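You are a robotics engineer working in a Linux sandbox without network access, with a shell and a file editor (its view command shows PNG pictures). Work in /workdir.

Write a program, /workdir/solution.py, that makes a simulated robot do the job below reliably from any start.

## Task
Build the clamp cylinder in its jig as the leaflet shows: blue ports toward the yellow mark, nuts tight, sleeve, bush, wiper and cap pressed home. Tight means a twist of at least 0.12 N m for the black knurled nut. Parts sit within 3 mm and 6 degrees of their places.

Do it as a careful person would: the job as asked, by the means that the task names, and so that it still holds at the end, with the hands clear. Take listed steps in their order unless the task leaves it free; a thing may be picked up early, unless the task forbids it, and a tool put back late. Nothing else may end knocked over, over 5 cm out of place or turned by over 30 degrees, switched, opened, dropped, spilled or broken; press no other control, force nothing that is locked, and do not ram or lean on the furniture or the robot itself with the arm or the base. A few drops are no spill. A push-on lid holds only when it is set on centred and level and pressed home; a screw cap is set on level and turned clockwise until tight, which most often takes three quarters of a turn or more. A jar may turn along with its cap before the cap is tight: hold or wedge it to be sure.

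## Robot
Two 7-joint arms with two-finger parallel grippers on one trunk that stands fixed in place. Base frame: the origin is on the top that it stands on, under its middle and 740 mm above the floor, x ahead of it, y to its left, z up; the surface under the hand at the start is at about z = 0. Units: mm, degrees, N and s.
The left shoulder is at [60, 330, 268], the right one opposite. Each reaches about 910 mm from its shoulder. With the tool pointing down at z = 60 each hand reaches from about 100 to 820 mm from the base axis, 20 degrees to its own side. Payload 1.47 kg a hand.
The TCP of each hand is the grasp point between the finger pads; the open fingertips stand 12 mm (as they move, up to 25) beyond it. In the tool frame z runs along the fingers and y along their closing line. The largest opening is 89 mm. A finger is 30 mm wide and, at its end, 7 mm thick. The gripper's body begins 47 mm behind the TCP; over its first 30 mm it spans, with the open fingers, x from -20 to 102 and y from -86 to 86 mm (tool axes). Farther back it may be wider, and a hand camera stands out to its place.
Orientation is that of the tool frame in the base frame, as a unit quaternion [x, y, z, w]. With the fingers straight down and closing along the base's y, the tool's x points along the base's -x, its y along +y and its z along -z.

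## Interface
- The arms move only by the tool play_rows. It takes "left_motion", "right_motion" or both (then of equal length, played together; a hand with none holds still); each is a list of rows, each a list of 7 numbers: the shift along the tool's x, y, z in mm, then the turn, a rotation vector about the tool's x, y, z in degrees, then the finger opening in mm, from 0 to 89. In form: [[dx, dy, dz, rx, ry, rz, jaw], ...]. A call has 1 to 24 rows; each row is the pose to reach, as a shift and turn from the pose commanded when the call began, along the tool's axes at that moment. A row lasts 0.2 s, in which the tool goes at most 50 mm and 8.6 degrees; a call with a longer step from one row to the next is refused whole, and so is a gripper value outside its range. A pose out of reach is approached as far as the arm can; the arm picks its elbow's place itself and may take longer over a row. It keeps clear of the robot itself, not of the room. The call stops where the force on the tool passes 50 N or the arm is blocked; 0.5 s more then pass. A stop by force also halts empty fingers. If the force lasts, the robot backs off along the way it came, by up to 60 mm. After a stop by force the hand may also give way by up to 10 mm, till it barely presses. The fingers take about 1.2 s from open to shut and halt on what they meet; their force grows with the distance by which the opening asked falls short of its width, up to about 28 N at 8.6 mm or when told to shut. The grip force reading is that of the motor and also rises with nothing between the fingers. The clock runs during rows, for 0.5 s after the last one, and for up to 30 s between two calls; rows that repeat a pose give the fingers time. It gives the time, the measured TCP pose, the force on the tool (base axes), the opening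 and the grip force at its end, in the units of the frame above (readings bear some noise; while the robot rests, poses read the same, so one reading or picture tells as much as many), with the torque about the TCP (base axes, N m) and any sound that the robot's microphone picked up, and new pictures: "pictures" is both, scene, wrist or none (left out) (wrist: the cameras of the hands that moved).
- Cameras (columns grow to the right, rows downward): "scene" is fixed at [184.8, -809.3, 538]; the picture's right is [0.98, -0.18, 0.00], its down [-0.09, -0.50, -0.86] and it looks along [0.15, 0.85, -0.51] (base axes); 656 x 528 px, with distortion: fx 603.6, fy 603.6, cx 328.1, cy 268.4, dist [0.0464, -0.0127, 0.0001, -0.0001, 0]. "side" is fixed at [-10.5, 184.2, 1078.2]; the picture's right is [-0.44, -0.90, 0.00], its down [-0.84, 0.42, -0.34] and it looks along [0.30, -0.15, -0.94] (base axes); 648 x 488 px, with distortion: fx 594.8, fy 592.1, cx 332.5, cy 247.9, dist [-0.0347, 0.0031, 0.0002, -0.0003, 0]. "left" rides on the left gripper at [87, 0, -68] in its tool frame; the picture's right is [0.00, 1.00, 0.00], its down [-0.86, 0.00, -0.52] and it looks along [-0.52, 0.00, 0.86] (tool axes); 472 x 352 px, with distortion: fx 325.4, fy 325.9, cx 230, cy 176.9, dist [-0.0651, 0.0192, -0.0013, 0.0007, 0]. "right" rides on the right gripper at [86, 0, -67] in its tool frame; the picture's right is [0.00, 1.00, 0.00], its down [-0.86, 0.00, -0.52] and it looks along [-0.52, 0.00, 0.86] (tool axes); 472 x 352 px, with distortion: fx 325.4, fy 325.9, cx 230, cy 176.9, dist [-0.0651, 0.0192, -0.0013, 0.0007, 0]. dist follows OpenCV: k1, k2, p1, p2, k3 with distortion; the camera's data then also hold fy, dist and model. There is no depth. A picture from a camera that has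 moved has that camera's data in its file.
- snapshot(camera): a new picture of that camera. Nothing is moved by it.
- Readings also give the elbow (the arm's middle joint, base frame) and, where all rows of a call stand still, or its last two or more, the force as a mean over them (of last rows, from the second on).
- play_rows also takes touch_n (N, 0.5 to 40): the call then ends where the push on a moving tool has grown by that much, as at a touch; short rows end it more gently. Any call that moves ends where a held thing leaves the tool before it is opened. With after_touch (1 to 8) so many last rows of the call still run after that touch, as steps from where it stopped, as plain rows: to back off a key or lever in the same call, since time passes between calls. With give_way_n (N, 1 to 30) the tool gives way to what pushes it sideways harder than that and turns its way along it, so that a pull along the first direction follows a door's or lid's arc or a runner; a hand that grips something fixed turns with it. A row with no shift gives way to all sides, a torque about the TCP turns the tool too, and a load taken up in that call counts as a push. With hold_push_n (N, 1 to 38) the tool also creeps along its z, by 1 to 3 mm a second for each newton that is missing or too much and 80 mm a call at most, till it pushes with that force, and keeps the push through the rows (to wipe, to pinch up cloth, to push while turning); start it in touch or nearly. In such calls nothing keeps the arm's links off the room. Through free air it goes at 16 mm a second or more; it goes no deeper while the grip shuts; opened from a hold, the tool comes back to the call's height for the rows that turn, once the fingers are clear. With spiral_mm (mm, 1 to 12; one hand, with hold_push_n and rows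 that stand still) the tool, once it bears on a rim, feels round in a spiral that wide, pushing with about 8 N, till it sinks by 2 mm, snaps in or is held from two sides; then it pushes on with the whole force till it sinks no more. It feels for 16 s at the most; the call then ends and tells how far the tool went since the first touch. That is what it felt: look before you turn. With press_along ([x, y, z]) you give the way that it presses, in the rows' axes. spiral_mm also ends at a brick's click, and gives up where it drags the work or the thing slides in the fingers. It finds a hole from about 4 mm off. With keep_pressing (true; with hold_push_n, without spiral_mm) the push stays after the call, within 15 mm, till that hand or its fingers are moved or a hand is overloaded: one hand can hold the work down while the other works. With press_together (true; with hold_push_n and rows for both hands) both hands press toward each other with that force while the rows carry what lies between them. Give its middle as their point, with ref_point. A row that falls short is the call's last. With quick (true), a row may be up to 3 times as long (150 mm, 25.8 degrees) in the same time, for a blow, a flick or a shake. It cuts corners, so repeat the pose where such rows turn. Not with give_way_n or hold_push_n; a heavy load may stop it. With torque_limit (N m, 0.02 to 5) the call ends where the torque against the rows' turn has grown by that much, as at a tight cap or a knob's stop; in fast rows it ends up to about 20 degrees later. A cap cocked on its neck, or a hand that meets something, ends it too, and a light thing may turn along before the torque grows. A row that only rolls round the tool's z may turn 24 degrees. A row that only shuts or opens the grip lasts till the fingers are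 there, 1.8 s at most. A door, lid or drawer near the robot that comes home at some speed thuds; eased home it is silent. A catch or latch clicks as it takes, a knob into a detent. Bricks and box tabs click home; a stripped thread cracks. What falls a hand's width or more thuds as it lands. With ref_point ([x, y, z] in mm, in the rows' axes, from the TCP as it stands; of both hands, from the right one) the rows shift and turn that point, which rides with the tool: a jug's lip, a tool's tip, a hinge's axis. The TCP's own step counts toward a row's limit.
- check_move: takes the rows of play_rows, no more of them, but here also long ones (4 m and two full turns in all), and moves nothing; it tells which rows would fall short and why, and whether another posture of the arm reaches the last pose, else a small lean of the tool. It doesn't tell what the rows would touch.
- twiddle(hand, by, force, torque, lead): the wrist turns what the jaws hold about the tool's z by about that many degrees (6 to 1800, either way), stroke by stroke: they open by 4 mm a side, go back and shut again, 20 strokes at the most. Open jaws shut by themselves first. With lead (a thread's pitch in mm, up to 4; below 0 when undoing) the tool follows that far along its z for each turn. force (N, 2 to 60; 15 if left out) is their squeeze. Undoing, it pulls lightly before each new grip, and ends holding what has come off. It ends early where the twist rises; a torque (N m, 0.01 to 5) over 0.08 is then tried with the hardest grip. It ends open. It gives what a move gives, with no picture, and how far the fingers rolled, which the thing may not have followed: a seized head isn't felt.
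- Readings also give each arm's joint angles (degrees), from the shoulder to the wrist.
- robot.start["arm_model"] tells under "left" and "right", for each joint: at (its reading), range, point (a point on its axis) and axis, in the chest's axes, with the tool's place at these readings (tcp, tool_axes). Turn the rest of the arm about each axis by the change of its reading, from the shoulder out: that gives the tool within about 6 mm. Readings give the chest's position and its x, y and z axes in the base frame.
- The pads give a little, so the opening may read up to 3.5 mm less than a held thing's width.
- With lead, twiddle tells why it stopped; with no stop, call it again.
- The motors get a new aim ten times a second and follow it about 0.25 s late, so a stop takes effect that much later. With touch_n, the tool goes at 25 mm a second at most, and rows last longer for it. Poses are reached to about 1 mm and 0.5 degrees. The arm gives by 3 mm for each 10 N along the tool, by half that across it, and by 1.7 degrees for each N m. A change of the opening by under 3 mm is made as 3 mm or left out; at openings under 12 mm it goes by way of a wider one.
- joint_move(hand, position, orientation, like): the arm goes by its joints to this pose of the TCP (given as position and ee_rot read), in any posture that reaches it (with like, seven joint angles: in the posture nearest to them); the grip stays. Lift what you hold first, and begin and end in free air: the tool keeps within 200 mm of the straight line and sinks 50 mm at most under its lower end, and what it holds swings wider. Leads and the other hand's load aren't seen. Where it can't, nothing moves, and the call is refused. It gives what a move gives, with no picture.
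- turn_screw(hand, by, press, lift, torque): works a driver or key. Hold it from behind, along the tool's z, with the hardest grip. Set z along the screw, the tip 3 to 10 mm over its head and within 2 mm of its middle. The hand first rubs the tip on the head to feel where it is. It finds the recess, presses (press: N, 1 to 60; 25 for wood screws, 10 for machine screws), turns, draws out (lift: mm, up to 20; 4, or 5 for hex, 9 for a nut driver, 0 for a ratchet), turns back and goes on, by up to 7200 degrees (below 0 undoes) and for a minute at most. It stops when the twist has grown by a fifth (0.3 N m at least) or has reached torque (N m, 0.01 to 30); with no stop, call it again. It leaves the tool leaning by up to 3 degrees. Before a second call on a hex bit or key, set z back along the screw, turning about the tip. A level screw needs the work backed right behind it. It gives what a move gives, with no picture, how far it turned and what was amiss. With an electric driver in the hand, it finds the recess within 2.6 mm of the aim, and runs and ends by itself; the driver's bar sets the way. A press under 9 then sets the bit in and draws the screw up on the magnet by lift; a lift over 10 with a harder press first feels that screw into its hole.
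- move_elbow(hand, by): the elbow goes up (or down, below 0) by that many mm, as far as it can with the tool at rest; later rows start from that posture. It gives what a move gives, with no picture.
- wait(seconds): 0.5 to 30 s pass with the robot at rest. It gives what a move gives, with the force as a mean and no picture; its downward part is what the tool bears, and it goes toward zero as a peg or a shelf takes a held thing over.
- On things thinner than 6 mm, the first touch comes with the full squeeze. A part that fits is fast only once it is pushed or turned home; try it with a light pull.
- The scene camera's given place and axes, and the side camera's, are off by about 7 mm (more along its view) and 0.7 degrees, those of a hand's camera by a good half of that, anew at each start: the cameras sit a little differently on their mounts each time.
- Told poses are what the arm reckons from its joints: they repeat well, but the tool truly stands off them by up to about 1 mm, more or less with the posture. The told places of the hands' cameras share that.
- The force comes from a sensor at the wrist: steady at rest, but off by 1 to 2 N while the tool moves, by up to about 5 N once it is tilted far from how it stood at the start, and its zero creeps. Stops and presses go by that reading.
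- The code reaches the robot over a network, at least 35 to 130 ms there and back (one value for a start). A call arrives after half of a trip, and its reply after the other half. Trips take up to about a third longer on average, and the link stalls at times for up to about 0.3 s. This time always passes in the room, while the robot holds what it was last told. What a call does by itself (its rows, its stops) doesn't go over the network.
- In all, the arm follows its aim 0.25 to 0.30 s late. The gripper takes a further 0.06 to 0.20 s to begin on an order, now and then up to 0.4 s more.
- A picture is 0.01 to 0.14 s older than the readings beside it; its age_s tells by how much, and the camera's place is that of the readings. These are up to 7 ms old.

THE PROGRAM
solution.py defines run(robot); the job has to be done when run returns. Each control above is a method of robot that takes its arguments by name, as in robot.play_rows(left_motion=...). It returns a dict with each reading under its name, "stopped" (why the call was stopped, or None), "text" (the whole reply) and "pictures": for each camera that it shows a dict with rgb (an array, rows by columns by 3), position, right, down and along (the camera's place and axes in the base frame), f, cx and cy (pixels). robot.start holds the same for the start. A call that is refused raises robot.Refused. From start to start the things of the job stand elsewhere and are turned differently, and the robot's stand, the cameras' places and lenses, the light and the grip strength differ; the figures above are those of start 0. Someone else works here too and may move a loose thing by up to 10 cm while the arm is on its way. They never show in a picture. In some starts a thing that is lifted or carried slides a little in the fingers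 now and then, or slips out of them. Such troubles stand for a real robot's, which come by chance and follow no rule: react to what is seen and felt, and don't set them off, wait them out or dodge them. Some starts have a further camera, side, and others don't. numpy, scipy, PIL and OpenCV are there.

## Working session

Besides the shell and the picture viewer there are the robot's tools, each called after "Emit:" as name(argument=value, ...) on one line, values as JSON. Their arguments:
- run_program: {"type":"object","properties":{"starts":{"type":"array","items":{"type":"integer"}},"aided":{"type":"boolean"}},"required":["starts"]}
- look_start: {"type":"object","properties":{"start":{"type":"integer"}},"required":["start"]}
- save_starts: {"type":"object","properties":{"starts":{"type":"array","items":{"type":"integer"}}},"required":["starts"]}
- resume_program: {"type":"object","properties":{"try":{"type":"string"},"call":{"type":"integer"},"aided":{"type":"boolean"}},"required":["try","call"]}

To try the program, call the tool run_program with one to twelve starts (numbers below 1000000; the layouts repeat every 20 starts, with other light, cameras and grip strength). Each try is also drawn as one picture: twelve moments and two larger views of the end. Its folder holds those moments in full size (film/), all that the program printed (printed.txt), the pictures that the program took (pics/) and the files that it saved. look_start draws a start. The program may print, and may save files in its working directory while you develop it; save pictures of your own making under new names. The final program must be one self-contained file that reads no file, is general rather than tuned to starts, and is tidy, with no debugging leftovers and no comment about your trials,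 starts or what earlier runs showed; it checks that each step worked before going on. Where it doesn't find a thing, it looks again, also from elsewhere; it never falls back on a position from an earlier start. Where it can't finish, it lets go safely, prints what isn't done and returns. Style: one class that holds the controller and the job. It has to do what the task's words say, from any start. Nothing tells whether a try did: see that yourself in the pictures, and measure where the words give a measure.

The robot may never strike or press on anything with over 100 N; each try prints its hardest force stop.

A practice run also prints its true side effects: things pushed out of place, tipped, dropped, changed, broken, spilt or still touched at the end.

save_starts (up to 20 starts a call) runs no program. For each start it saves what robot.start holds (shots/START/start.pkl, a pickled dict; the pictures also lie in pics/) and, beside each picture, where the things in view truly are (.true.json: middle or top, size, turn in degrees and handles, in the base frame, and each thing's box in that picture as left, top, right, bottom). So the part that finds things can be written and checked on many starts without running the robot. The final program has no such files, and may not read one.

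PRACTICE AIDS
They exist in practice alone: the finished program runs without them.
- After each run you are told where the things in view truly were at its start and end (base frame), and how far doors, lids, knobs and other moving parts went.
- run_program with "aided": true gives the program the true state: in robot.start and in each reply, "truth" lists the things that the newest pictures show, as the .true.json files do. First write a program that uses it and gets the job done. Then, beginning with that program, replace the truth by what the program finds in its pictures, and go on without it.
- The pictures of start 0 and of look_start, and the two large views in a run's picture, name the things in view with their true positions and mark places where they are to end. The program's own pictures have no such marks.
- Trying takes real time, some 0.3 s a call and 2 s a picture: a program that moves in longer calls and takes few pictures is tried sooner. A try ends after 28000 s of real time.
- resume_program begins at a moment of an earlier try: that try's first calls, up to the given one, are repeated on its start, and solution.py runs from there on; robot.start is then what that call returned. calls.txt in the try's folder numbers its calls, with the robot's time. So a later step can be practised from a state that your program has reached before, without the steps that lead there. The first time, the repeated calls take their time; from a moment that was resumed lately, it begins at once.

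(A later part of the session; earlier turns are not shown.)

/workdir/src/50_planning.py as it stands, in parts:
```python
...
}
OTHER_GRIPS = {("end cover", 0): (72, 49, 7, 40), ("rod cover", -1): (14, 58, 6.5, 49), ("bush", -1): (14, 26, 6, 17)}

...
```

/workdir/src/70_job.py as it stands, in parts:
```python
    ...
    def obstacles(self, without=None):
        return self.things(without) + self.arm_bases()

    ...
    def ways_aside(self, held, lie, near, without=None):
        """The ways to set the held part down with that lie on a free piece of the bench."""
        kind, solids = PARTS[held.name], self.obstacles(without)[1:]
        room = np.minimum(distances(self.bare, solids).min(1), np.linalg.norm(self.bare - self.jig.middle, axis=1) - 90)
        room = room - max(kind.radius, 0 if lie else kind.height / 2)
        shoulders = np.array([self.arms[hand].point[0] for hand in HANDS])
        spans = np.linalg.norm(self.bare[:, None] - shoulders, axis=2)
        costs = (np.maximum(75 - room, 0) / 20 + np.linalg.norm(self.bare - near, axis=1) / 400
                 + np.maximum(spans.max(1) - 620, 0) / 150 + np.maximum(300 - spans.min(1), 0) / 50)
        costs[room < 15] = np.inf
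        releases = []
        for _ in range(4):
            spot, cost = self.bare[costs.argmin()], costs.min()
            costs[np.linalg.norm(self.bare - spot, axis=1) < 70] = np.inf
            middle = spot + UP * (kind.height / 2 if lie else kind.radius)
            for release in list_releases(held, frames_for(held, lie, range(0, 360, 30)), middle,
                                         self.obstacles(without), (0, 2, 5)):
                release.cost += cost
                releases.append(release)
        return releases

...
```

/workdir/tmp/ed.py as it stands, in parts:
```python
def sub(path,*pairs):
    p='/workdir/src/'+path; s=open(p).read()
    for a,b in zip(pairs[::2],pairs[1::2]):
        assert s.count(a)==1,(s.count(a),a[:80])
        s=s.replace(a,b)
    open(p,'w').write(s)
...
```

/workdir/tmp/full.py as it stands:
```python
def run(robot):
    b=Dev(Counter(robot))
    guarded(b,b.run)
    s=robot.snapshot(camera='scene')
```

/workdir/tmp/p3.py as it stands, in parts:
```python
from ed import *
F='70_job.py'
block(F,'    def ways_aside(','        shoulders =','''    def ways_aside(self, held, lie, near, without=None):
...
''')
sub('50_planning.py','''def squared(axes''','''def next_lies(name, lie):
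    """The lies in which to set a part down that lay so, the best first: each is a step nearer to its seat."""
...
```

```bash
cd /workdir/tmp && cat > p1.py <<'EOF'
from ed import *
sub('70_job.py','self.obstacles(without), (0, 2, 5)):','self.obstacles(without), (0, 2, 5, 8, 11)):')
sub('50_planning.py','''OTHER_GRIPS = {("end cover", 0): (72, 49, 7, 40), ("rod cover", -1): (14, 58, 6.5, 49), ("bush", -1): (14, 26, 6, 17)}''',
'''OTHER_GRIPS = {("end cover", 0): (72, 49, 7, 40), ("rod cover", -1): (14, 58, 6.5, 49), ("bush", -1): (14, 26, 4, 17),
               ("cap", -1): (5, 16, 4, 7), ("nut", -1): (5, 16, 4, 7)}''')
EOF
cat ed.py; python3 p1.py; cd .. && python3 build.py tmp/full.py && cd tmp && timeout 500 python3 t28.py
```

```text
def sub(path,*pairs):
    p='/workdir/src/'+path; s=open(p).read()
    for a,b in zip(pairs[::2],pairs[1::2]):
        assert s.count(a)==1,(s.count(a),a[:80])
        s=s.replace(a,b)
    open(p,'w').write(s)
def block(path,start,end,new):
    """replace from start marker up to (not incl.) end marker"""
    p='/workdir/src/'+path; s=open(p).read()
    assert s.count(start)==1,(s.count(start),start)
    i=s.index(start); j=len(s) if end is None else s.index(end,i+len(start))
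    open(p,'w').write(s[:i]+new+s[j:])
2268 lines
rod cover 0: grasp(left yaw220 lean-30 aside0 d6.5 o70 c1.1) -> lie1 drop0 c1.1; SEAT grasp(right yaw270 lean0 aside0 d6.5 o70 c0.0) drop0 tz-1.00 16s
rod cover -1: grasp(left yaw180 lean-30 aside0 d4.0 o70 c1.4) -> lie0 drop0 c1.1; grasp(right yaw360 lean-30 aside0 d6.5 o70 c1.1) -> lie1 drop0 c1.3; SEAT grasp(right yaw300 lean0 aside0 d6.5 o70 c0.0) drop0 tz-1.00 69s
bush -1: grasp(left yaw150 lean-30 aside6 d2.9 o38 c1.7) -> lie0 drop8 c2.5; SEAT grasp(right yaw270 lean0 aside-6 d4.0 o38 c0.5) drop26 tz-0.00 28s
cap -1: grasp(left yaw150 lean-30 aside0 d4.0 o28 c1.0) -> lie0 drop11 c2.4; SEAT grasp(right yaw270 lean0 aside0 d5.0 o28 c0.0) drop0 tz-0.00 23s
nut -1: grasp(left yaw150 lean-30 aside-6 d2.9 o28 c1.7) -> lie0 drop5 c1.4; SEAT grasp(right yaw270 lean0 aside-6 d5.8 o28 c0.6) drop2 tz-0.00 29s
```

Emit:
run_program(starts=[0,2,13,5], aided=true)

```text
start 0: the program ran to its end; ended at 282 s after 213 calls; force stops 0; side effects: none; picture: runs/049_start0/film.png
truly, at the start (base frame, mm): end cover middle [300.0, 251.0, 59.0], turned 146.0 degrees; piston rod middle [589.0, 384.0, 13.0], turned 77.0 degrees; black gasket middle [374.0, 456.0, 28.0], turned -101.0 degrees; black gasket middle [358.0, 374.0, 28.0], turned -101.0 degrees; blue piston seal middle [286.0, 474.0, 29.0], turned -101.0 degrees; white guide ring middle [270.0, 391.0, 29.0], turned -101.0 degrees; dark piston plate middle [463.0, 439.0, 29.0], turned -101.0 degrees; cylinder barrel middle [482.0, 125.0, 28.0], turned -18.0 degrees; rod cover middle [453.0, -164.0, 14.0], turned -77.0 degrees; brass cushion sleeve middle [270.0, -333.0, 7.0], turned -102.0 degrees; bronze rod bush middle [318.0, -61.0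, 12.0], turned 70.0 degrees; green wiper ring middle [320.0, -240.0, 30.0], turned -90.0 degrees; red thread cap middle [195.0, -151.0, 9.0], turned 123.0 degrees; black knurled nut middle [408.0, -292.0, 8.0], turned -137.0 degrees; black knurled nut middle [506.0, -287.0, 8.0], turned -173.0 degrees; black knurled nut middle [220.0, -350.0, 8.0], turned 81.0 degrees
truly, at the end (base frame, mm): end cover middle [350.0, 50.0, 69.0], turned -90.0 degrees; piston rod middle [704.0, 350.0, 13.0], turned 63.0 degrees; black gasket middle [374.0, 456.0, 28.0], turned -101.0 degrees; black gasket middle [350.0, 49.0, 36.0], turned -84.0 degrees; blue piston seal middle [286.0, 474.0, 29.0], turned -101.0 degrees; white guide ring middle [270.0, 391.0, 29.0], turned -101.0 degrees; dark piston plate middle [463.0, 439.0, 29.0], turned -101.0 degrees; cylinder barrel middle [482.0, 125.0, 28.0], turned -18.0 degrees; rod cover middle [453.0, -164.0, 14.0], turned -77.0 degrees; brass cushion sleeve middle [270.0, -333.0, 7.0], turned -102.0 degrees; bronze rod bush middle [318.0, -61.0, 12.0], turned 70.0 degrees; green wiper ring middle [320.0, -240.0, 30.0], turned -90.0 degrees; red thread cap middle [195.0, -151.0, 9.0], turned 123.0 degrees; black knurled nut middle [408.0, -292.0, 8.0], turned -137.0 degrees; black knurled nut middle [506.0, -287.0, 8.0], turned -173.0 degrees; black knurled nut middle [220.0, -350.0, 8.0], turned 81.0 degrees
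Stopped: the piston rod could not be put in. Not done: piston rod, blue seal, white ring, piston plate, sleeve, barrel, gasket, rod cover, nut, nut, nut, nut, bush, wiper, cap.
DONE t 282.2

start 2: the program ran to its end; ended at 1774 s after 942 calls; force stops 0; side effects: none; picture: runs/049_start2/film.png
truly, at the start (base frame, mm): end cover middle [244.0, -1.0, 59.0], turned 107.0 degrees; piston rod middle [620.0, 104.0, 13.0], turned 72.0 degrees; black gasket middle [417.0, 242.0, 28.0], turned -95.0 degrees; black gasket middle [410.0, 159.0, 28.0], turned -95.0 degrees; blue piston seal middle [327.0, 250.0, 29.0], turned -95.0 degrees; white guide ring middle [320.0, 167.0, 29.0], turned -95.0 degrees; dark piston plate middle [507.0, 234.0, 29.0], turned -95.0 degrees; cylinder barrel middle [371.0, -211.0, 28.0], turned 54.0 degrees; rod cover middle [512.0, -530.0, 14.0], turned -112.0 degrees; brass cushion sleeve middle [218.0, -254.0, 7.0], turned 168.0 degrees; bronze rod bush middle [196.0, -347.0, 12.0], turned 170.0 degrees; green wiper ring middle [370.0, -390.0, 30.0], turned -90.0 degrees; red thread cap middle [393.0, -109.0, 19.0], turned 90.0 degrees; black knurled nut middle [250.0, -317.0, 7.0], turned 144.0 degrees; black knurled nut middle [298.0, -192.0, 8.0], turned 34.0 degrees; black knurled nut middle [259.0, -152.0, 8.0], turned -161.0 degrees
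truly, at the end (base frame, mm): end cover middle [400.0, -100.0, 69.0], turned -90.0 degrees; piston rod middle [400.0, -100.0, 91.0], turned 8.0 degrees; black gasket middle [400.0, -100.0, 92.0], turned 172.0 degrees; black gasket middle [399.0, -100.0, 32.0], turned 174.0 degrees; blue piston seal middle [399.0, -100.0, 47.0], turned -109.0 degrees; white guide ring middle [399.0, -100.0, 53.0], turned -107.0 degrees; dark piston plate middle [400.0, -100.0, 59.0], turned -168.0 degrees; cylinder barrel middle [400.0, -100.0, 62.0], turned 37.0 degrees; rod cover middle [400.0, -100.0, 98.0], turned -90.0 degrees; brass cushion sleeve middle [400.0, -100.0, 70.0], turned 133.0 degrees; bronze rod bush middle [400.0, -100.0, 111.0], turned 165.0 degrees; green wiper ring middle [400.0, -100.0, 127.0], turned -60.0 degrees; red thread cap middle [400.0, -100.0, 150.0], turned 60.0 degrees; black knurled nut middle [378.0, -122.0, 122.0], turned 116.0 degrees; black knurled nut middle [422.0, -78.0, 122.0], turned 17.0 degrees; black knurled nut middle [378.0, -78.0, 122.0], turned 34.0 degrees
In doubt: the blue seal did not lie flat.
The cylinder is built.
DONE t 1773.6

start 13: the program ran to its end; ended at 2039 s after 1134 calls; force stops 0; side effects: none; picture: runs/049_start13/film.png
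truly, at the start (base frame, mm): end cover middle [536.0, 385.0, 59.0], turned 9.0 degrees; piston rod middle [533.0, 221.0, 64.0], turned -158.0 degrees; black gasket middle [330.0, 350.0, 28.0], turned -107.0 degrees; black gasket middle [306.0, 269.0, 28.0], turned -107.0 degrees; blue piston seal middle [244.0, 376.0, 29.0], turned -107.0 degrees; white guide ring middle [219.0, 296.0, 29.0], turned -107.0 degrees; dark piston plate middle [416.0, 323.0, 29.0], turned -107.0 degrees; cylinder barrel middle [212.0, 102.0, 28.0], turned -112.0 degrees; rod cover middle [554.0, -53.0, 14.0], turned -78.0 degrees; brass cushion sleeve middle [429.0, -253.0, 7.0], turned 176.0 degrees; bronze rod bush middle [509.0, 141.0, 12.0], turned 64.0 degrees; green wiper ring middle [370.0, -190.0, 30.0], turned -90.0 degrees; red thread cap middle [253.0, -95.0, 8.0], turned 110.0 degrees; black knurled nut middle [251.0, -177.0, 8.0], turned 111.0 degrees; black knurled nut middle [513.0, 12.0, 8.0], turned 62.0 degrees; black knurled nut middle [376.0, -308.0, 8.0], turned 1.0 degrees
truly, at the end (base frame, mm): end cover middle [400.0, 100.0, 69.0], turned -90.0 degrees; piston rod middle [401.0, 100.0, 91.0], turned -144.0 degrees; black gasket middle [401.0, 101.0, 92.0], turned -100.0 degrees; black gasket middle [400.0, 100.0, 32.0], turned -2.0 degrees; blue piston seal middle [401.0, 100.0, 47.0], turned -108.0 degrees; white guide ring middle [401.0, 101.0, 53.0], turned -75.0 degrees; dark piston plate middle [401.0, 101.0, 59.0], turned -105.0 degrees; cylinder barrel middle [401.0, 100.0, 62.0], turned -99.0 degrees; rod cover middle [401.0, 101.0, 98.0], turned -91.0 degrees; brass cushion sleeve middle [401.0, 100.0, 70.0], turned -96.0 degrees; bronze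 rod bush middle [401.0, 101.0, 111.0], turned 81.0 degrees; green wiper ring middle [401.0, 101.0, 127.0], turned -62.0 degrees; red thread cap middle [401.0, 100.0, 150.0], turned 25.0 degrees; black knurled nut middle [422.0, 122.0, 122.0], turned 4.0 degrees; black knurled nut middle [378.0, 78.0, 122.0], turned -129.0 degrees; black knurled nut middle [378.0, 122.0, 122.0], turned 169.0 degrees
In doubt: the gasket was not seen in its place.
In doubt: the wiper was not seen in its place.
The cylinder is built.
DONE t 2039.1

start 5: the program ran to its end; ended at 1775 s after 1027 calls; force stops 0; side effects: none; picture: runs/049_start5/film.png
truly, at the start (base frame, mm): end cover middle [526.0, 271.0, 59.0], turned -13.0 degrees; piston rod middle [359.0, 232.0, 64.0], turned -166.0 degrees; black gasket middle [302.0, 472.0, 28.0], turned -105.0 degrees; black gasket middle [279.0, 391.0, 28.0], turned -105.0 degrees; blue piston seal middle [215.0, 496.0, 29.0], turned -105.0 degrees; white guide ring middle [192.0, 415.0, 29.0], turned -105.0 degrees; dark piston plate middle [388.0, 448.0, 29.0], turned -105.0 degrees; cylinder barrel middle [546.0, 29.0, 28.0], turned 17.0 degrees; rod cover middle [545.0, 120.0, 14.0], turned 3.0 degrees; brass cushion sleeve middle [229.0, -185.0, 7.0], turned -179.0 degrees; bronze rod bush middle [434.0, 225.0, 12.0], turned 30.0 degrees; green wiper ring middle [412.0, -209.0, 30.0], turned -116.0 degrees; red thread cap middle [342.0, -331.0, 9.0], turned -52.0 degrees; black knurled nut middle [211.0, 90.0, 8.0], turned 91.0 degrees; black knurled nut middle [304.0, -190.0, 8.0], turned 128.0 degrees; black knurled nut middle [409.0, 107.0, 18.0], turned -37.0 degrees
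truly, at the end (base frame, mm): end cover middle [400.0, 100.0, 69.0], turned -90.0 degrees; piston rod middle [400.0, 100.0, 91.0], turned -160.0 degrees; black gasket middle [401.0, 101.0, 92.0], turned -91.0 degrees; black gasket middle [400.0, 100.0, 32.0], turned -90.0 degrees; blue piston seal middle [400.0, 100.0, 47.0], turned -126.0 degrees; white guide ring middle [400.0, 100.0, 53.0], turned -79.0 degrees; cylinder barrel middle [400.0, 100.0, 62.0], turned 47.0 degrees; rod cover middle [401.0, 100.0, 98.0], turned -91.0 degrees; brass cushion sleeve middle [400.0, 100.0, 70.0], turned 177.0 degrees; bronze rod bush middle [401.0, 100.0, 111.0], turned 13.0 degrees; green wiper ring middle [401.0, 100.0, 127.0], turned -84.0 degrees; red thread cap middle [400.0, 100.0, 151.0], turned -7.0 degrees; black knurled nut middle [422.0, 78.0, 122.0], turned -155.0 degrees; black knurled nut middle [378.0, 122.0, 122.0], turned 160.0 degrees; black knurled nut middle [378.0, 78.0, 122.0], turned -152.0 degrees; black knurled nut middle [422.0, 122.0, 122.0], turned 32.0 degrees
In doubt: the blue seal did not lie flat.
The cylinder is built.
DONE t 1775.4
```

```bash
cd /workdir; cat tmp/lg.sh; grep -h -E "SIGHT|SLIDE|LOST|REFUSED|FAILED" runs/049_start{0,2,5,13}/log.txt | sed 's/^ *//' | cut -c1-230
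```

```text
#!/bin/bash
# compact log: tmp/lg.sh RUN [from-pattern-line] 
grep -v -E "^CP|measure_held|let_go\(|orient\(|choose_grasp\(|fetch ->|fetch\(|changed by as much|lower\(|push_down" /workdir/runs/$1/log.txt | sed -E 's/ cpu0\.[0-9]//; s/z\[-?0\.0, -?0\.0, 1\.0\]//g; s/ T \[[^]]*\]//; s/^ +//; s/ +/ /g' | cut -c1-170
SLIDE end cover w 67.6 67.6 [0. 0. 0.] [0. 0. 0.]
SIGHT end cover v 20 m0.64 t0 [-0.8  0.4  0.7] true [-0.2  0.1  0.5] 0 -> (False, 0)
SLIDE gasket w 27.9 27.9 [0. 0. 0.] [0. 0. 0.]
SIGHT gasket v 23 m0.27 t1 [ 0.  -0.7  0.3] | m0.71 t8 [ 0.9 -1.8  3.7] true [-0.2 -0.9  4. ] 8 -> (False, 8)
LOST 153.7 play_rows stopped in row 5 (left hand): the held thing left the tool; the commanded pose is now the measured one piston rod [611.4 379.3 205.5] 0.0 None
SLIDE end cover w 67.5 67.5 [0. 0. 0.] [0. 0. 0.]
SIGHT end cover v 21 m0.60 t1 [-0.7  0.6  0.2] true [-0.2  0.2  0.5] 0 -> (False, 1)
SLIDE gasket w 28.1 28.1 [0. 0. 0.] [0. 0. 0.]
SIGHT gasket v 24 m0.40 t0 [-0.4 -0.3 -0.1] | m0.35 t5 [-3.1  1.5  3.2] true [-1.2  0.2  0. ] 0 -> (False, 0)
SLIDE piston rod w 11.6 11.6 [0. 0. 0.] [0. 0. 0.]
SIGHT piston rod v 27 m0.48 t1 [-2.2 -0.4 -0.1] true [-0.2  0.2  0.5] 0 -> (False, 1)
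SLIDE blue seal w 33.5 33.5 [0. 0. 0.] [0. 0. 0.]
SIGHT blue seal v 30 m0.19 t0 [ 0.2 -0.5  0.6] | m0.83 t23 [0.6 1.1 7.2] true [0.8 1.2 7. ] 24 -> (False, 23)
SIGHT blue seal v 31 m0.16 t0 [ 0.5 -0.4  0.6] | m0.78 t26 [-0.7  0.2  7. ] true [-1.2  1.2  8. ] 26 -> (False, 26)
SIGHT blue seal v 32 m0.22 t0 [ 0.3 -0.4  0.5] | m0.81 t26 [1.8 0.7 7.4] true [1.8 1.2 8. ] 26 -> (False, 26)
SIGHT blue seal v 33 m0.12 t0 [ 0.5 -0.4  0.6] | m0.78 t23 [-0.4  0.7  7. ] true [-0.2  1.2  7. ] 23 -> (False, 23)
SIGHT blue seal v 34 m0.19 t0 [-0.4 -0.2  0.4] | m0.79 t26 [ 1.  -0.3  7. ] true [0.8 0.2 8. ] 26 -> (False, 26)
SLIDE white ring w 38.1 38.1 [0. 0. 0.] [0. 0. 0.]
SIGHT white ring v 37 m0.27 t1 [-0.4 -0.3  0.8] | m0.79 t20 [-1.9  0.5  6.3] true [-2.2  0.2  7. ] 20 -> (False, 20)
SIGHT white ring v 38 m0.78 t1 [-0.4  1.5 -0.9] | m0.30 t24 [-0.3  1.4  5.9] true [-0.2  1.2  0. ] 0 -> (False, 1)
SLIDE piston plate w 37.3 37.3 [0. 0. 0.] [0. 0. 0.]
SIGHT piston plate v 41 m0.54 t2 [ 0.1 -0.4 -0.2] | m0.29 t26 [-1.1 -2.3  7.7] true [-0.2  0.2  0. ] 0 -> (False, 2)
SLIDE sleeve w 20.0 20.0 [0. 0. 0.] [0. 0. 0.]
SIGHT sleeve v 44 m0.36 t0 [ 0.1  0.4 -0.2] true [-0.2  0.2  1.5] 0 -> (False, 0)
SLIDE barrel w 46.7 46.7 [0. 0. 0.] [0. 0. 0.]
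SIGHT barrel v 47 m0.56 t0 [-0.6  0.4 -0.3] true [-0.2  0.2  0. ] 0 -> (False, 0)
SLIDE gasket w 27.5 27.5 [0. 0. 0.] [0. 0. 0.]
SIGHT gasket v 50 m0.57 t1 [-0.  -0.2  0. ] | m0.44 t7 [-3.5 -1.5  5.1] true [-0.2  0.2  0. ] 0 -> (False, 1)
SLIDE rod cover w 58.1 58.1 [0. 0. 0.] [0. 0. 0.]
SIGHT rod cover v 55 m0.56 t1 [ 0.   0.7 -0.1] true [-0.2  0.2  0.5] 0 -> (False, 1)
SLIDE nut w 15.9 15.9 [0. 0. 0.] [0. 0. 0.]
SIGHT nut v 58 m0.78 t0 [-0.3 -0.8  6. ] true [-0.3  0.2  6. ] 0 -> (np.False_, 0)
REFUSED joint_move it found no way there; nothing moved
SLIDE nut w 15.9 15.9 [0. 0. 0.] [0. 0. 0.]
SIGHT nut v 61 m0.64 t0 [-0.4  0.   5.8] true [-0.3  0.2  6. ] 0 -> (np.False_, 0)
REFUSED joint_move it found no way there; nothing moved
SLIDE nut w 14.9 14.9 [0. 0. 0.] [0. 0. 0.]
REFUSED joint_move it found no way there; nothing moved
REFUSED joint_move it found no way there; nothing moved
SLIDE nut w 14.9 14.9 [0. 0. 0.] [0. 0. 0.]
SIGHT nut v 66 m0.87 t0 [0.2 0.5 5.8] true [-0.2  0.2  6. ] 0 -> (np.False_, 0)
SLIDE nut w 15.9 15.9 [0. 0. 0.] [0. 0. 0.]
SIGHT nut v 69 m0.81 t0 [0.3 0.6 5.8] true [-0.2 44.2  0. ] 0 -> (np.False_, 0)
SLIDE bush w 25.7 25.7 [0. 0. 0.] [0. 0. 0.]
SIGHT bush v 72 m0.45 t0 [ 0.1 -0.1  0.2] true [-0.2  0.2  1.5] 0 -> (False, 0)
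SLIDE wiper w 22.7 22.7 [0. 0. 0.] [0. 0. 0.]
SIGHT wiper v 75 m0.56 t0 [-0.5  0.2  0.2] true [-0.2  0.2  1. ] 0 -> (False, 0)
SLIDE cap w 15.7 15.7 [0. 0. 0.] [0. 0. 0.]
SIGHT cap v 79 m0.82 t0 [-0.5 -0.5  0.4] true [-0.2  0.2  1. ] 0 -> (False, 0)
SLIDE end cover w 67.6 67.6 [0. 0. 0.] [0. 0. 0.]
SIGHT end cover v 22 m0.57 t0 [ 0.6 -0.6  0.6] true [-0.4  0.3  0.5] 0 -> (False, 0)
SLIDE gasket w 28.0 27.6 [0. 0. 0.] [0. 0. 0.]
SIGHT gasket v 27 m0.61 t1 [-0.   0.6  0.3] | m0.60 t1 [3.6 2.  2.4] true [-0.4  0.3  0. ] 0 -> (False, 1)
SLIDE piston rod w 12.0 12.0 [0. 0. 0.] [0. 0. 0.]
SIGHT piston rod v 32 m0.54 t2 [ 1.5  0.5 -1.8] true [0.6 0.3 0.5] 0 -> (False, 2)
SLIDE blue seal w 33.6 33.6 [0. 0. 0.] [0. 0. 0.]
SIGHT blue seal v 35 m0.22 t0 [ 0.2 -0.2 -0.1] | m0.72 t24 [-1.4 -0.7  7. ] true [-0.4 -0.7  7. ] 24 -> (False, 24)
SIGHT blue seal v 36 m0.26 t0 [-0.2 -0.9  0.7] | m0.66 t24 [-0.6  1.3  7.8] true [-0.4  1.3  8. ] 25 -> (False, 24)
SIGHT blue seal v 37 m0.31 t0 [2.2 0.4 0.5] | m0.74 t24 [-0.9 -1.   7.9] true [-1.4  0.3  7. ] 25 -> (False, 24)
SIGHT blue seal v 38 m0.22 t0 [-0.  -0.8  0.6] | m0.72 t24 [-1.9  0.7  7.6] true [-1.4  0.3  7. ] 24 -> (False, 24)
SIGHT blue seal v 39 m0.26 t0 [1.6 0.2 0.3] | m0.69 t25 [-1.2 -1.5  8.3] true [-1.4 -0.7  8. ] 27 -> (False, 25)
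SLIDE white ring w 37.6 37.6 [0. 0. 0.] [0. 0. 0.]
SIGHT white ring v 44 m0.20 t0 [-0.2  0.8  0.5] | m0.78 t23 [0.5 2.1 6.6] true [-0.4  2.3  7. ] 23 -> (False, 23)
SIGHT white ring v 45 m0.75 t1 [ 0.4 -1.2 -0.7] | m0.37 t18 [-0.7 -2.2  5.1] true [-0.4 -0.7  0. ] 0 -> (False, 1)
SLIDE piston plate w 36.4 36.4 [0. 0. 0.] [0. 0. 0.]
SIGHT piston plate v 48 m0.70 t1 [-0.3 -0.3 -0.2] | m0.32 t26 [ 1.2 -2.1  7.2] true [-0.4 -0.7  0. ] 0 -> (False, 1)
SLIDE sleeve w 20.0 20.0 [0. 0. 0.] [0. 0. 0.]
SIGHT sleeve v 51 m0.36 t0 [ 0.  -0.1  0.3] true [-0.4 -0.7  1.5] 0 -> (False, 0)
SLIDE barrel w 46.8 46.8 [0. 0. 0.] [0. 0. 0.]
SIGHT barrel v 54 m0.56 t1 [0.  0.8 0.2] true [-0.4 -0.7  0. ] 0 -> (False, 1)
SLIDE gasket w 28.0 28.0 [0. 0. 0.] [0. 0. 0.]
SIGHT gasket v 57 m0.60 t1 [0.1 0.7 0.1] | m0.44 t7 [3.5 1.  5.1] true [-0.4  0.3  0. ] 0 -> (False, 1)
SLIDE rod cover w 58.0 58.0 [0. 0. 0.] [0. 0. 0.]
SIGHT rod cover v 64 m0.77 t0 [ 0.3 -0.5  0.2] true [-0.4  0.3  0.5] 0 -> (False, 0)
REFUSED joint_move it found no way there; nothing moved
SLIDE nut w 14.8 14.8 [0. 0. 0.] [0. 0. 0.]
SIGHT nut v 67 m0.83 t0 [-0.1 -0.   6. ] true [-0.4  0.3  6. ] 0 -> (np.False_, 0)
SLIDE nut w 16.0 16.0 [0. 0. 0.] [0. 0. 0.]
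REFUSED joint_move it found no way there; nothing moved
SLIDE nut w 14.8 14.8 [0. 0. 0.] [0. 0. 0.]
SIGHT nut v 72 m0.88 t0 [-0.1  0.4  6. ] true [-0.4  0.3  6. ] 0 -> (np.False_, 0)
SLIDE nut w 14.8 14.8 [0. 0. 0.] [0. 0. 0.]
SIGHT nut v 78 m0.81 t0 [ 0.6 -0.5  5.8] true [ -0.4 -43.7   0. ] 0 -> (np.False_, 0)
SLIDE nut w 14.8 14.8 [0. 0. 0.] [0. 0. 0.]
SLIDE nut w 14.8 14.8 [0. 0. 0.] [0. 0. 0.]
SIGHT nut v 85 m0.77 t0 [-0.1 -0.1  6. ] true [-0.4  0.3  6. ] 0 -> (np.False_, 0)
SLIDE bush w 25.2 25.2 [0. 0. 0.] [0. 0. 0.]
SIGHT bush v 88 m0.43 t0 [0.1 0.7 0.7] true [-0.4  0.3  1.5] 0 -> (False, 0)
SLIDE wiper w 22.8 22.8 [0. 0. 0.] [0. 0. 0.]
SIGHT wiper v 91 m0.38 t0 [0.3 0.6 0.7] true [0.6 0.3 1. ] 0 -> (False, 0)
SLIDE cap w 16.0 16.0 [0. 0. 0.] [0. 0. 0.]
SIGHT cap v 94 m0.88 t0 [ 0.5 -0.3  0.5] true [-0.4  0.3  1. ] 0 -> (False, 0)
SLIDE end cover w 67.7 67.7 [0. 0. 0.] [0. 0. 0.]
SIGHT end cover v 23 m0.52 t0 [-0.4 -1.   1.1] true [-0.6 -0.1  0.5] 0 -> (False, 0)
SLIDE gasket w 28.1 28.1 [0. 0. 0.] [0. 0. 0.]
SIGHT gasket v 26 m0.34 t1 [-0.8 -0.4 -0.5] | m0.60 t11 [-3.1  0.8  4.7] true [-3.6 -0.1  5. ] 11 -> (False, 11)
SIGHT gasket v 27 m0.35 t0 [-0.3  0.9  0.5] | m0.42 t4 [-1.7 -2.   3.9] | m0.37 t5 [ 1.5  0.2 80.5] true [-0.6  0.9  0. ] 0 -> None
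SLIDE piston rod w 12.0 12.0 [0. 0. 0.] [0. 0. 0.]
SIGHT piston rod v 63 m0.54 t1 [ 0.8 -0.4 -1. ] true [-0.6 -0.1  0.5] 0 -> (False, 1)
SLIDE blue seal w 34.0 34.0 [0. 0. 0.] [0. 0. 0.]
SIGHT blue seal v 68 m0.23 t0 [-0.7 -0.7  0.7] | m0.72 t26 [1.7 0.2 8.3] true [ 1.4 -0.1  8. ] 27 -> (False, 26)
SIGHT blue seal v 69 m0.10 t0 [-0.6 -0.4  0. ] | m0.60 t26 [-1.9 -0.6  7.9] true [-1.6 -1.1  8. ] 26 -> (False, 26)
SIGHT blue seal v 70 m0.14 t0 [ 0.2 -1.5  0.2] | m0.66 t12 [-0.7 -0.1  6.1] true [-1.6 -0.1  5. ] 11 -> (False, 12)
SIGHT blue seal v 71 m0.60 t0 [-0.9  0.2  0.8] | m0.44 t16 [0.9 0.  5.2] true [-1.6  0.9  0. ] 0 -> (False, 0)
SLIDE white ring w 37.6 37.6 [0. 0. 0.] [0. 0. 0.]
SIGHT white ring v 76 m0.76 t1 [-0.  -0.4  0.4] | m0.44 t15 [ 1.6 -0.6  6. ] true [-1.6 -0.1  0. ] 0 -> (False, 1)
SLIDE piston plate w 36.9 36.9 [0. 0. 0.] [0. 0. 0.]
SIGHT piston plate v 79 m0.52 t1 [ 0.5 -0.1 -0.4] | m0.30 t20 [ 1.1 -0.2  4.9] true [-0.6 -0.1  0. ] 0 -> (False, 1)
SLIDE sleeve w 20.0 20.0 [0. 0. 0.] [0. 0. 0.]
SIGHT sleeve v 82 m0.37 t0 [0.2 0.5 0.4] true [-0.6 -0.1  1.5] 0 -> (False, 0)
SLIDE barrel w 46.4 46.4 [0. 0. 0.] [0. 0. 0.]
SIGHT barrel v 85 m0.59 t1 [-0.3  0.7 -0.2] true [-0.6 -0.1  0. ] 0 -> (False, 1)
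SLIDE gasket w 28.1 28.1 [0. 0. 0.] [0. 0. 0.]
LOST 745.7 play_rows stopped in row 4 (left hand): the held thing left the tool; the commanded pose is now the measured one gasket [401.3 100.4 164.8] 25.6 snap
SIGHT gasket v 88 m0.65 t1 [-0.2  2.5  0.6] | m0.63 t1 [1.6 2.5 1.6] true [-0.6  2.9  0. ] 0 -> (False, 1)
LOST 770.2 joint_move stopped (left hand): the held thing left the tool; the commanded pose is now the measured one rod cover [529.1 -26.1 253.2] 48.8 thud
SLIDE rod cover w 58.0 58.0 [0. 0. 0.] [0. 0. 0.]
SIGHT rod cover v 101 m0.79 t0 [ 0.2 -0.   0.9] true [0.4 0.9 0.5] 0 -> (False, 0)
SLIDE nut w 15.9 15.9 [0. 0. 0.] [0. 0. 0.]
SIGHT nut v 104 m0.87 t0 [-0.1 -0.3  6.1] true [-0.6 -0.1  6. ] 0 -> (np.False_, 0)
SLIDE nut w 15.9 15.9 [0. 0. 0.] [0. 0. 0.]
SLIDE nut w 14.8 14.8 [0. 0. 0.] [0. 0. 0.]
SIGHT nut v 109 m0.69 t0 [0.1 0.6 6.2] true [-44.6  -0.1   0. ] 0 -> (np.False_, 0)
SLIDE nut w 15.9 15.9 [0. 0. 0.] [0. 0. 0.]
SLIDE nut w 14.8 14.8 [0. 0. 0.] [0. 0. 0.]
SIGHT nut v 114 m0.82 t0 [ 0.1 -0.2  6.3] true [-0.6 -0.1  6. ] 0 -> (np.False_, 0)
SLIDE nut w 15.9 15.9 [0. 0. 0.] [0. 0. 0.]
SIGHT nut v 117 m0.78 t0 [-0.6 -0.2  6.2] true [-0.6 -0.1  6. ] 0 -> (np.False_, 0)
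SLIDE bush w 26.0 26.0 [0. 0. 0.] [0. 0. 0.]
SIGHT bush v 120 m0.44 t0 [-0.1  1.   1.3] true [0.4 0.9 1.5] 0 -> (False, 0)
SLIDE wiper w 22.8 22.8 [0. 0. 0.] [0. 0. 0.]
SIGHT wiper v 123 m0.33 t0 [0.2 0.5 0.8] | m0.25 t1 [0.3 0.4 6.9] true [0.4 0.9 1. ] 0 -> None
REFUSED joint_move it found no way there; nothing moved
SLIDE cap w 15.9 15.9 [0. 0. 0.] [0. 0. 0.]
SIGHT cap v 157 m0.88 t0 [ 0.7 -1.2  0.6] true [ 0.4 -0.1  1. ] 0 -> (False, 0)
```

```bash
cd /workdir && sed -n '/CP piston rod/,$p' runs/049_start0/log.txt | cut -c1-200 | head -90
```

```text
CP piston rod call 93 t 130.3
  fetch(piston rod) t130
    orient(piston rod@[588.9 385.1  13.1] z[0.97, -0.19, -0.12]) t130
    choose_grasp(piston rod@[588.9 385.1  13.1] z[0.97, -0.19, -0.12], fn) t130
    move_aside(piston rod@[588.9 385.1  13.1] z[0.97, -0.19, -0.12]) t130
      choose_grasp(piston rod@[588.9 385.1  13.1] z[0.97, -0.19, -0.12], fn) t130
      choose_grasp -> grasp(left yaw169 lean30 aside-6 d2.8 o24 c2.5) cpu0.5
      pick(piston rod@[588.9 385.1  13.1] z[0.97, -0.19, -0.12], grasp(left yaw169 lean30 aside-6 d2.8 o24 c2.5)) t130
        look 24 left gasket[-0.2, -0.9, 36.0]t8
        measure True piston rod@[589.3 384.6  13. ] z[0.97, -0.19, -0.15] m0.36 n181 err [0.3 0.6 0. ]
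        look 25 left gasket[-0.2, -0.9, 36.0]t8
        measure True piston rod@[589.2 382.9  20.4] z[0.98, -0.19, 0.0] m0.38 n154 err [ 0.2 -1.1  7.4]
      pick -> False cpu0.3
    move_aside -> True cpu0.8
  fetch -> False cpu0.9
  fetch(piston rod) t138
    orient(piston rod@[589.2 382.9  20.4] z[0.98, -0.19, 0.0]) t138
    choose_grasp(piston rod@[589.2 382.9  20.4] z[0.98, -0.19, 0.0], fn) t138
    move_aside(piston rod@[589.2 382.9  20.4] z[0.98, -0.19, 0.0]) t138
      choose_grasp(piston rod@[589.2 382.9  20.4] z[0.98, -0.19, 0.0], fn) t138
      choose_grasp -> grasp(left yaw169 lean30 aside0 d3.5 o24 c1.8) cpu1.4
      pick(piston rod@[589.2 382.9  20.4] z[0.98, -0.19, 0.0], grasp(left yaw169 lean30 aside0 d3.5 o24 c1.8)) t138
        look 26 left gasket[-0.2, -0.9, 36.0]t8
        measure True piston rod@[589.4 383.8  18.3] z[0.98, -0.21, 0.02] m0.34 n193 err [ 0.4 -0.2  5.3]
        look 27 left gasket[-0.2, -0.9, 36.0]t8
        measure True piston rod@[589.8 383.8  17.5] z[0.98, -0.2, 0.02] m0.30 n159 err [ 0.8 -0.2  4.5]
            feel->True to [612.  379.2  36.9] t 148.8 [612.6 378.9  37.5] e [ 0.6 -0.3  0.6] F [-0.3, 0.1, -0.1] T [-0.04, -0.05, -0.01] w 23.6 
      pick -> True cpu0.2
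      put_aside() t152
      LOST 153.7 play_rows stopped in row 5 (left hand): the held thing left the tool; the commanded pose is now the measured one piston rod [611.4 379.3 205.5] 0.0 None
      look_for(piston rod@[588.7 383.9 185.8] z[0.98, -0.2, 0.02]) t154
        search([588.7 383.9 185.8], fn) t154
            look 28 left gasket[-0.2, -0.9, 36.0]t8
          add_parts([view28], [328.7 123.9], [848.7 643.9]) t158
            look_closer(piston rod@[704.9 349.5  12.8] z[0.94, -0.34, -0.05]) t158
                look 29 left gasket[-0.2, -0.9, 36.0]t8
            look_closer -> view29 cpu0.1
            measure True piston rod@[704.  349.7  12.4] z[0.93, -0.34, -0.13] m0.46 n318 err [ 0.  -0.3 -0.6]
    move_aside -> True cpu2.8
  fetch -> False cpu3.0
  fetch(piston rod) t164
    orient(piston rod@[704.  349.7  12.4] z[0.93, -0.34, -0.13]) t164
    choose_grasp(piston rod@[704.  349.7  12.4] z[0.93, -0.34, -0.13], fn) t164
    move_aside(piston rod@[704.  349.7  12.4] z[0.93, -0.34, -0.13]) t164
      choose_grasp(piston rod@[704.  349.7  12.4] z[0.93, -0.34, -0.13], fn) t164
      choose_grasp(piston rod@[704.  349.7  12.4] z[0.93, -0.34, -0.13], fn) t164
    move_aside -> False cpu0.3
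    free_up(piston rod@[704.  349.7  12.4] z[0.93, -0.34, -0.13]) t164
    free_up -> False cpu0.0
    look_closer(piston rod@[704.  349.7  12.4] z[0.93, -0.34, -0.13]) t164
        look 30 left gasket[-0.2, -0.9, 36.0]t8
    look_closer -> view30 cpu0.3
    measure True piston rod@[704.3 349.7  16.3] z[0.94, -0.33, -0.07] m0.40 n491 err [ 0.3 -0.3  3.3]
  fetch -> False cpu0.8
  fetch(piston rod) t169
    orient(piston rod@[704.3 349.7  16.3] z[0.94, -0.33, -0.07]) t169
    choose_grasp(piston rod@[704.3 349.7  16.3] z[0.94, -0.33, -0.07], fn) t169
    move_aside(piston rod@[704.3 349.7  16.3] z[0.94, -0.33, -0.07]) t169
      choose_grasp(piston rod@[704.3 349.7  16.3] z[0.94, -0.33, -0.07], fn) t169
      choose_grasp(piston rod@[704.3 349.7  16.3] z[0.94, -0.33, -0.07], fn) t169
    move_aside -> False cpu0.4
    free_up(piston rod@[704.3 349.7  16.3] z[0.94, -0.33, -0.07]) t169
    free_up -> False cpu0.0
    look_closer(piston rod@[704.3 349.7  16.3] z[0.94, -0.33, -0.07]) t169
        look 31 left gasket[-0.2, -0.9, 36.0]t8
    look_closer -> view31 cpu0.3
    measure False piston rod@[704.3 349.7  16.3] z[0.94, -0.33, -0.07] m0.25 n540 err [ 0.3 -0.3  3.3]
    lose_sight_of(piston rod@[704.3 349.7  16.3] z[0.94, -0.33, -0.07]) t172
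      look_for(piston rod@[704.3 349.7  16.3] z[0.94, -0.33, -0.07]) t172
        search([704.3 349.7  16.3], fn) t172
            look 32 left gasket[-0.2, -0.9, 36.0]t8
          add_parts([view32], [444.3  89.7], [964.3 609.7]) t179
            look_closer(piston rod@[704.1 349.6  12.7] z[0.93, -0.34, -0.1]) t179
                look 33 left gasket[-0.2, -0.9, 36.0]t8
            look_closer -> view33 cpu0.2
            measure True piston rod@[703.7 349.7  13. ] z[0.93, -0.34, -0.12] m0.46 n351 err [-0.3 -0.3 -0. ]
  fetch -> False cpu2.1
  fetch(piston rod) t185
    orient(piston rod@[703.7 349.7  13. ] z[0.93, -0.34, -0.12]) t185
    choose_grasp(piston rod@[703.7 349.7  13. ] z[0.93, -0.34, -0.12], fn) t185
    move_aside(piston rod@[703.7 349.7  13. ] z[0.93, -0.34, -0.12]) t185
      choose_grasp(piston rod@[703.7 349.7  13. ] z[0.93, -0.34, -0.12], fn) t185
      choose_grasp(piston rod@[703.7 349.7  13. ] z[0.93, -0.34, -0.12], fn) t185
    move_aside -> False cpu0.3
    free_up(piston rod@[703.7 349.7  13. ] z[0.93, -0.34, -0.12]) t185
    free_up -> False cpu0.0
    look_closer(piston rod@[703.7 349.7  13. ] z[0.93, -0.34, -0.12]) t185
        look 34 left gasket[-0.2, -0.9, 36.0]t8
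    look_closer -> view34 cpu0.2
    measure True piston rod@[704.2 349.7  16.1] z[0.94, -0.34, -0.09] m0.40 n525 err [ 0.2 -0.3  3.1]
```

```bash
cd /workdir/tmp && cat vw.py dv.py off.py; cat ../src/35_fit.py; sed -n 95,207p ../src/30_camera.py
```

```text
from dv import *
def V(run,k): return undump(f'/workdir/runs/{run}/v/{k:03d}.pkl')
def allv(run,tag):
    import re
    out=[]
    for f in sorted(glob.glob(f'/workdir/runs/{run}/v/*.pkl')):
        d=undump(f)
        if re.search(tag,d['view'].tag): out.append(d)
    return out
def gam(v,g=0.75): return (255*(np.clip(v.image,0,255)/255)**g)[::-1,::-1].astype(np.uint8).copy()
def lab(im,t): im=np.ascontiguousarray(im); cv2.putText(im,t,(3,12),0,0.45,(0,255,255),1); return im
if __name__=='__main__':
    run=sys.argv[1]; ks=[int(a) for a in sys.argv[2:]]
    save([lab(gam(V(run,k)['view']),str(k)) for k in ks],min(len(ks),3 if len(ks)!=4 else 2))
import sys,glob; sys.path.insert(0,'/workdir')
import work
from work import *
exec(open('/workdir/devaid.py').read())
np.set_printoptions(precision=2,suppress=True,linewidth=200)
def rect(v,o,ex,ey,half,sc=4,grid=10,gain=1.0):
    hx,hy=(half,half) if np.isscalar(half) else half
    A,B=np.meshgrid(np.arange(-hx,hx,1/sc),np.arange(hy,-hy,-1/sc))
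    P=np.array(o,float)+A[...,None]*np.array(ex,float)+B[...,None]*np.array(ey,float)
    uv=project(v,P).astype(np.float32)
    im=np.clip(cv2.remap(v.image,uv[...,0],uv[...,1],cv2.INTER_CUBIC)*gain,0,255).astype(np.uint8)
    if grid:
        ov=im.copy()
        gx=range(-int(hx//grid)*grid,int(hx)+1,grid); gy=range(-int(hy//grid)*grid,int(hy)+1,grid)
        for g in gx: x=int(round((g+hx)*sc)); cv2.line(ov,(x,0),(x,im.shape[0]),(0,255,255),1)
        for g in gy: y=int(round((hy-g)*sc)); cv2.line(ov,(0,y),(im.shape[1],y),(0,255,255),1)
        im=cv2.addWeighted(im,0.75,ov,0.25,0)
        for g in gx: cv2.putText(im,str(g),(int((g+hx)*sc)-8,10),0,0.35,(255,255,0),1)
        for g in gy: cv2.putText(im,str(g),(0,int((hy-g)*sc)+4),0,0.35,(255,255,0),1)
    return im
def save(ims,cols,out='/workdir/tmp/a.png'):
    ims=[np.clip(i,0,255).astype(np.uint8) for i in ims]
    H=max(i.shape[0] for i in ims);W=max(i.shape[1] for i in ims)
    ims=[cv2.copyMakeBorder(i,0,H-i.shape[0],0,W-i.shape[1],0) for i in ims]
    while len(ims)%cols: ims.append(np.zeros_like(ims[0]))
    cv2.imwrite(out,np.vstack([np.hstack(ims[i:i+cols]) for i in range(0,len(ims),cols)])[...,::-1])
def last(name,k=-1): return undump(sorted(glob.glob(f'/workdir/runs/*/{name}.pkl'))[k])
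def draw(v,bodies,sc=3,crop=None,col=(0,255,0),gamma=0.8):
    im=(255*(np.clip(v.image,0,255)/255)**gamma).astype(np.uint8); im=cv2.resize(im,None,fx=sc,fy=sc,interpolation=cv2.INTER_CUBIC)
    allp=[]
    for c,_ in bodies:
        f,s,sh,n=outline(v,c,2.5); p=project(v,c[f]+sh[:,None]*(c[s]-c[f])); allp.append(p)
        for q in (p+0.5)*sc-0.5: cv2.circle(im,(int(round(q[0])),int(round(q[1]))),0 if sc<3 else 1,col,-1)
    if crop is not None:
        p=np.vstack(allp); lo=np.maximum(p.min(0)-crop,0)*sc; hi=np.maximum(p.max(0)+crop,1)*sc
        im=im[int(lo[1]):int(hi[1]),int(lo[0]):int(hi[0])]
    return im[::-1,::-1] if v.camera in HANDS else im
def sv(s): return undump(f'/workdir/data/s{s}.pkl')
from vw import *
import re
class FakeRobot:
    class Refused(Exception): pass
    start={}
def cps(run): return [(m.group(1),int(m.group(2))) for m in re.finditer(r'^CP (.*) call (\d+)',open(f'/workdir/runs/{run}/log.txt').read(),re.M)]
def load(run,call=None):
    call=call or cps(run)[-1][1]
    b=CylinderBuilder.__new__(CylinderBuilder); vars(b).update(undump(f'/workdir/runs/{run}/cp_{call}.pkl')); b.views=undump(f'/workdir/runs/{run}/views.pkl'); b.robot=FakeRobot(); return b
def topmap(b,c,half=120,sc=3,z=10):
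    vs=best_views(b.views,at_height(c,z),2)
    ims=[]
    for v in vs:
        im=rect(v,at_height(c,z),(0,-1,0),(1,0,0),half,sc,0)
        A,B=np.meshgrid(np.arange(-half,half,1/sc),np.arange(half,-half,-1/sc)); P=np.array([c[0]+B,c[1]-A]).transpose(1,2,0)
        for s in b.obstacles()[1:]:
            if distances(np.array(c),[s])[0]<1.5*half:
                m=(distances(P,[s])[...,0]<0).astype(np.uint8); cs,_=cv2.findContours(m,cv2.RETR_LIST,cv2.CHAIN_APPROX_NONE); cv2.drawContours(im,cs,-1,(0,255,0),1)
        ims.append(im)
    return ims
def fit(views, bodies, position, axes, spread, reaches=(6, 3, 2), least=8.0, tolerance=0.9):
    """The pose at which the bodies' outlines best match the pictures' edges.

    `spread` tells how far the guess may be off: along x, y and z, and in turns about them.
    """
    spread = np.maximum(np.array(spread, float), 1e-3)

    def pose(x):
        return position + x[:3], Rotation.from_rotvec(x[3:], degrees=True).as_matrix() @ axes

    def errors(x, matches, scale):
        shape = placed(bodies, *pose(x * spread))
        return np.concatenate([soften(edge_errors(view, shape, match), scale)
                               for view, match in zip(views, matches)] + [x])

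    x = np.zeros(6)
    for reach in reaches:
        matches = [match_edges(view, placed(bodies, *pose(x * spread)), reach, least) for view in views]
        x = least_squares(errors, x, args=(matches, max(0.5, reach / 5)), max_nfev=6).x
    shape = placed(bodies, *pose(x * spread))
    close = sum(np.sum(np.abs(edge_errors(view, shape, match)) < tolerance) for view, match in zip(views, matches))
    seen = sum(match.seen for match in matches)
    position, axes = pose(x * spread)
    return Record(position=position, axes=axes, match=close / (seen + 5), seen=seen,
                  tilt=math.degrees(math.acos(np.clip(axes[2, 2], -1, 1))))


def turned(*profile, count=40):
    """A convex body of revolution from (radius, height) pairs."""
    return np.vstack([circle(radius, z, count) for radius, z in profile])


    count, labels, stats, _ = cv2.connectedComponentsWithStats(mask.astype(np.uint8))
    found = []
    for k in range(1, count):
        left, top, width, height, area = stats[k]
        if area >= least:
            rows, columns = np.nonzero(labels[top:top + height, left:left + width] == k)
            found.append(np.c_[columns + left, rows + top].astype(float))
    return found


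# ---------------------------------------------------------------- fitting shapes to edges

def outline(view, corners, gap=3.0):
    """Points along the silhouette of a convex body, with their outward normals in the picture.

    Each point is given as (corner, next corner, share of the way between them).
    """
    pixels = project(view, corners)
    first = cv2.convexHull(pixels.astype(np.float32), returnPoints=False).ravel()
    second = np.roll(first, -1)
    sides = pixels[second] - pixels[first]
    lengths = np.linalg.norm(sides, axis=1) + 1e-9
    ends = np.r_[0, np.cumsum(lengths)]
    along = np.arange(gap / 2, ends[-1], gap)
    side = np.searchsorted(ends, along) - 1
    normals = np.c_[sides[:, 1], -sides[:, 0]] / lengths[:, None]
    normals *= np.sign(np.sum(normals * (pixels[first] - pixels.mean(0))))
    return first[side], second[side], (along - ends[side]) / lengths[side], normals[side]


def find_edges(view, pixels, normals, contrast, reach):
    """Offset and strength of the best edge along each normal.

    `contrast` weighs the colour inside against that outside; None takes any change.
    """
    steps = np.arange(-reach - 1.5, reach + 1.6, 0.5)
    profile = sample(view.image, pixels[:, None] + steps[:, None] * normals[:, None])
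    change = (profile[:, :-4] + profile[:, 1:-3] - profile[:, 3:-1] - profile[:, 4:]) / 2
    change = np.linalg.norm(change, axis=2) / 1.7 if contrast is None else change @ np.array(contrast)
    steps = steps[2:-2]
    best = np.argmax((change * (1 - 0.4 * (steps / reach) ** 2))[:, 1:-1], axis=1) + 1
    before, peak, after = (change[np.arange(len(best)), best + k] for k in (-1, 0, 1))
    fine = np.clip(0.5 * (before - after) / np.minimum(before - 2 * peak + after, -1e-6), -1, 1)
    is_peak = (peak >= before - 1) & (peak >= after - 1)
    return steps[best] + 0.5 * fine, np.where(is_peak, peak, 0)


def match_edges(view, bodies, reach, least=8.0, gap=2.5, ignore_fingers=True):
    """Pairs the outlines of (corners, contrast) bodies with the picture's edges near them."""
    columns, base, seen = [], 0, 0
    for corners, contrast in bodies:
        first, second, share, normals = outline(view, corners, gap)
        pixels = project(view, corners[first] + share[:, None] * (corners[second] - corners[first]))
        visible = in_picture(view, pixels)
        if ignore_fingers:
            visible &= sample(view.blocked, pixels) == 0
        offsets, strengths = find_edges(view, pixels, normals, contrast, reach)
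        keep = visible & (strengths > least)
        columns.append([a[keep] for a in (first + base, second + base, share, normals,
                                          pixels + offsets[:, None] * normals, strengths)])
        base, seen = base + len(corners), seen + visible.sum()
    first, second, share, normals, targets, strengths = map(np.concatenate, zip(*columns))
    return Record(first=first, second=second, share=share[:, None], normals=normals, targets=targets,
                  strengths=strengths, seen=seen)


def edge_errors(view, bodies, match):
    corners = np.vstack([corners for corners, _ in bodies])
    points = corners[match.first] + match.share * (corners[match.second] - corners[match.first])
    return np.sum((project(view, points) - match.targets) * match.normals, axis=1)


def placed(bodies, position, axes):
    return [(corners @ axes.T + position, contrast) for corners, contrast in bodies]


def soften(errors, scale):
    """Errors whose squares add up to a loss that gives little weight to outliers."""
    return np.sign(errors) * scale * np.sqrt(np.log1p((errors / scale) ** 2))


# ---------------------------------------------------------------- the fingers in a hand's pictures

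def finger_bodies(opening):
    """The fingers' silhouettes in the tool frame."""
    pad, tip = opening / 2, finger_reach(opening)
    corners = np.array([[-13.4, pad, tip - 22], [-13.4, pad, tip - 2.9], [13.4, pad, tip - 2.9],
                        [15, pad + 1.8, tip - 2], [15, pad + 8.2, tip - 2], [15, pad + 8.2, tip - 11]])
    return [(corners * [1, side, 1], DARKER) for side in (-1, 1)]


def finger_mask(view):
    """Where the fingers hide the scene."""
    mask = np.zeros(view.image.shape[:2], np.uint8)
    if view.camera in HANDS:
        pad, tip = view.opening / 2, finger_reach(view.opening)
        finger = np.vstack([box((-15.5, 16), (pad - 1, pad + 8.5), [tip + 0.5]),
                            box((-15.5, 16), (pad - 1, pad + 15), [tip - 30]),
                            box((-15.5, 16), (pad - 3, pad + 30), [tip - 60])])
        for side in (-1, 1):
            pixels = project(view, finger * [1, side, 1] @ view.tool[1].T + view.tool[0])
            cv2.fillConvexPoly(mask, cv2.convexHull(pixels.round().astype(np.int32)), 255)
    return mask


def in_tool_frame(view):
    """The same view with the tool as its frame."""
    position, axes = view.tool
    return Record(**{**vars(view), "origin": axes.T @ (view.origin - position), "axes": view.axes @ axes,
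                     "told_origin": CAMERA_PLACE, "told_axes": view.told_axes @ axes,
                     "tool": (np.zeros(3), np.eye(3))})
```

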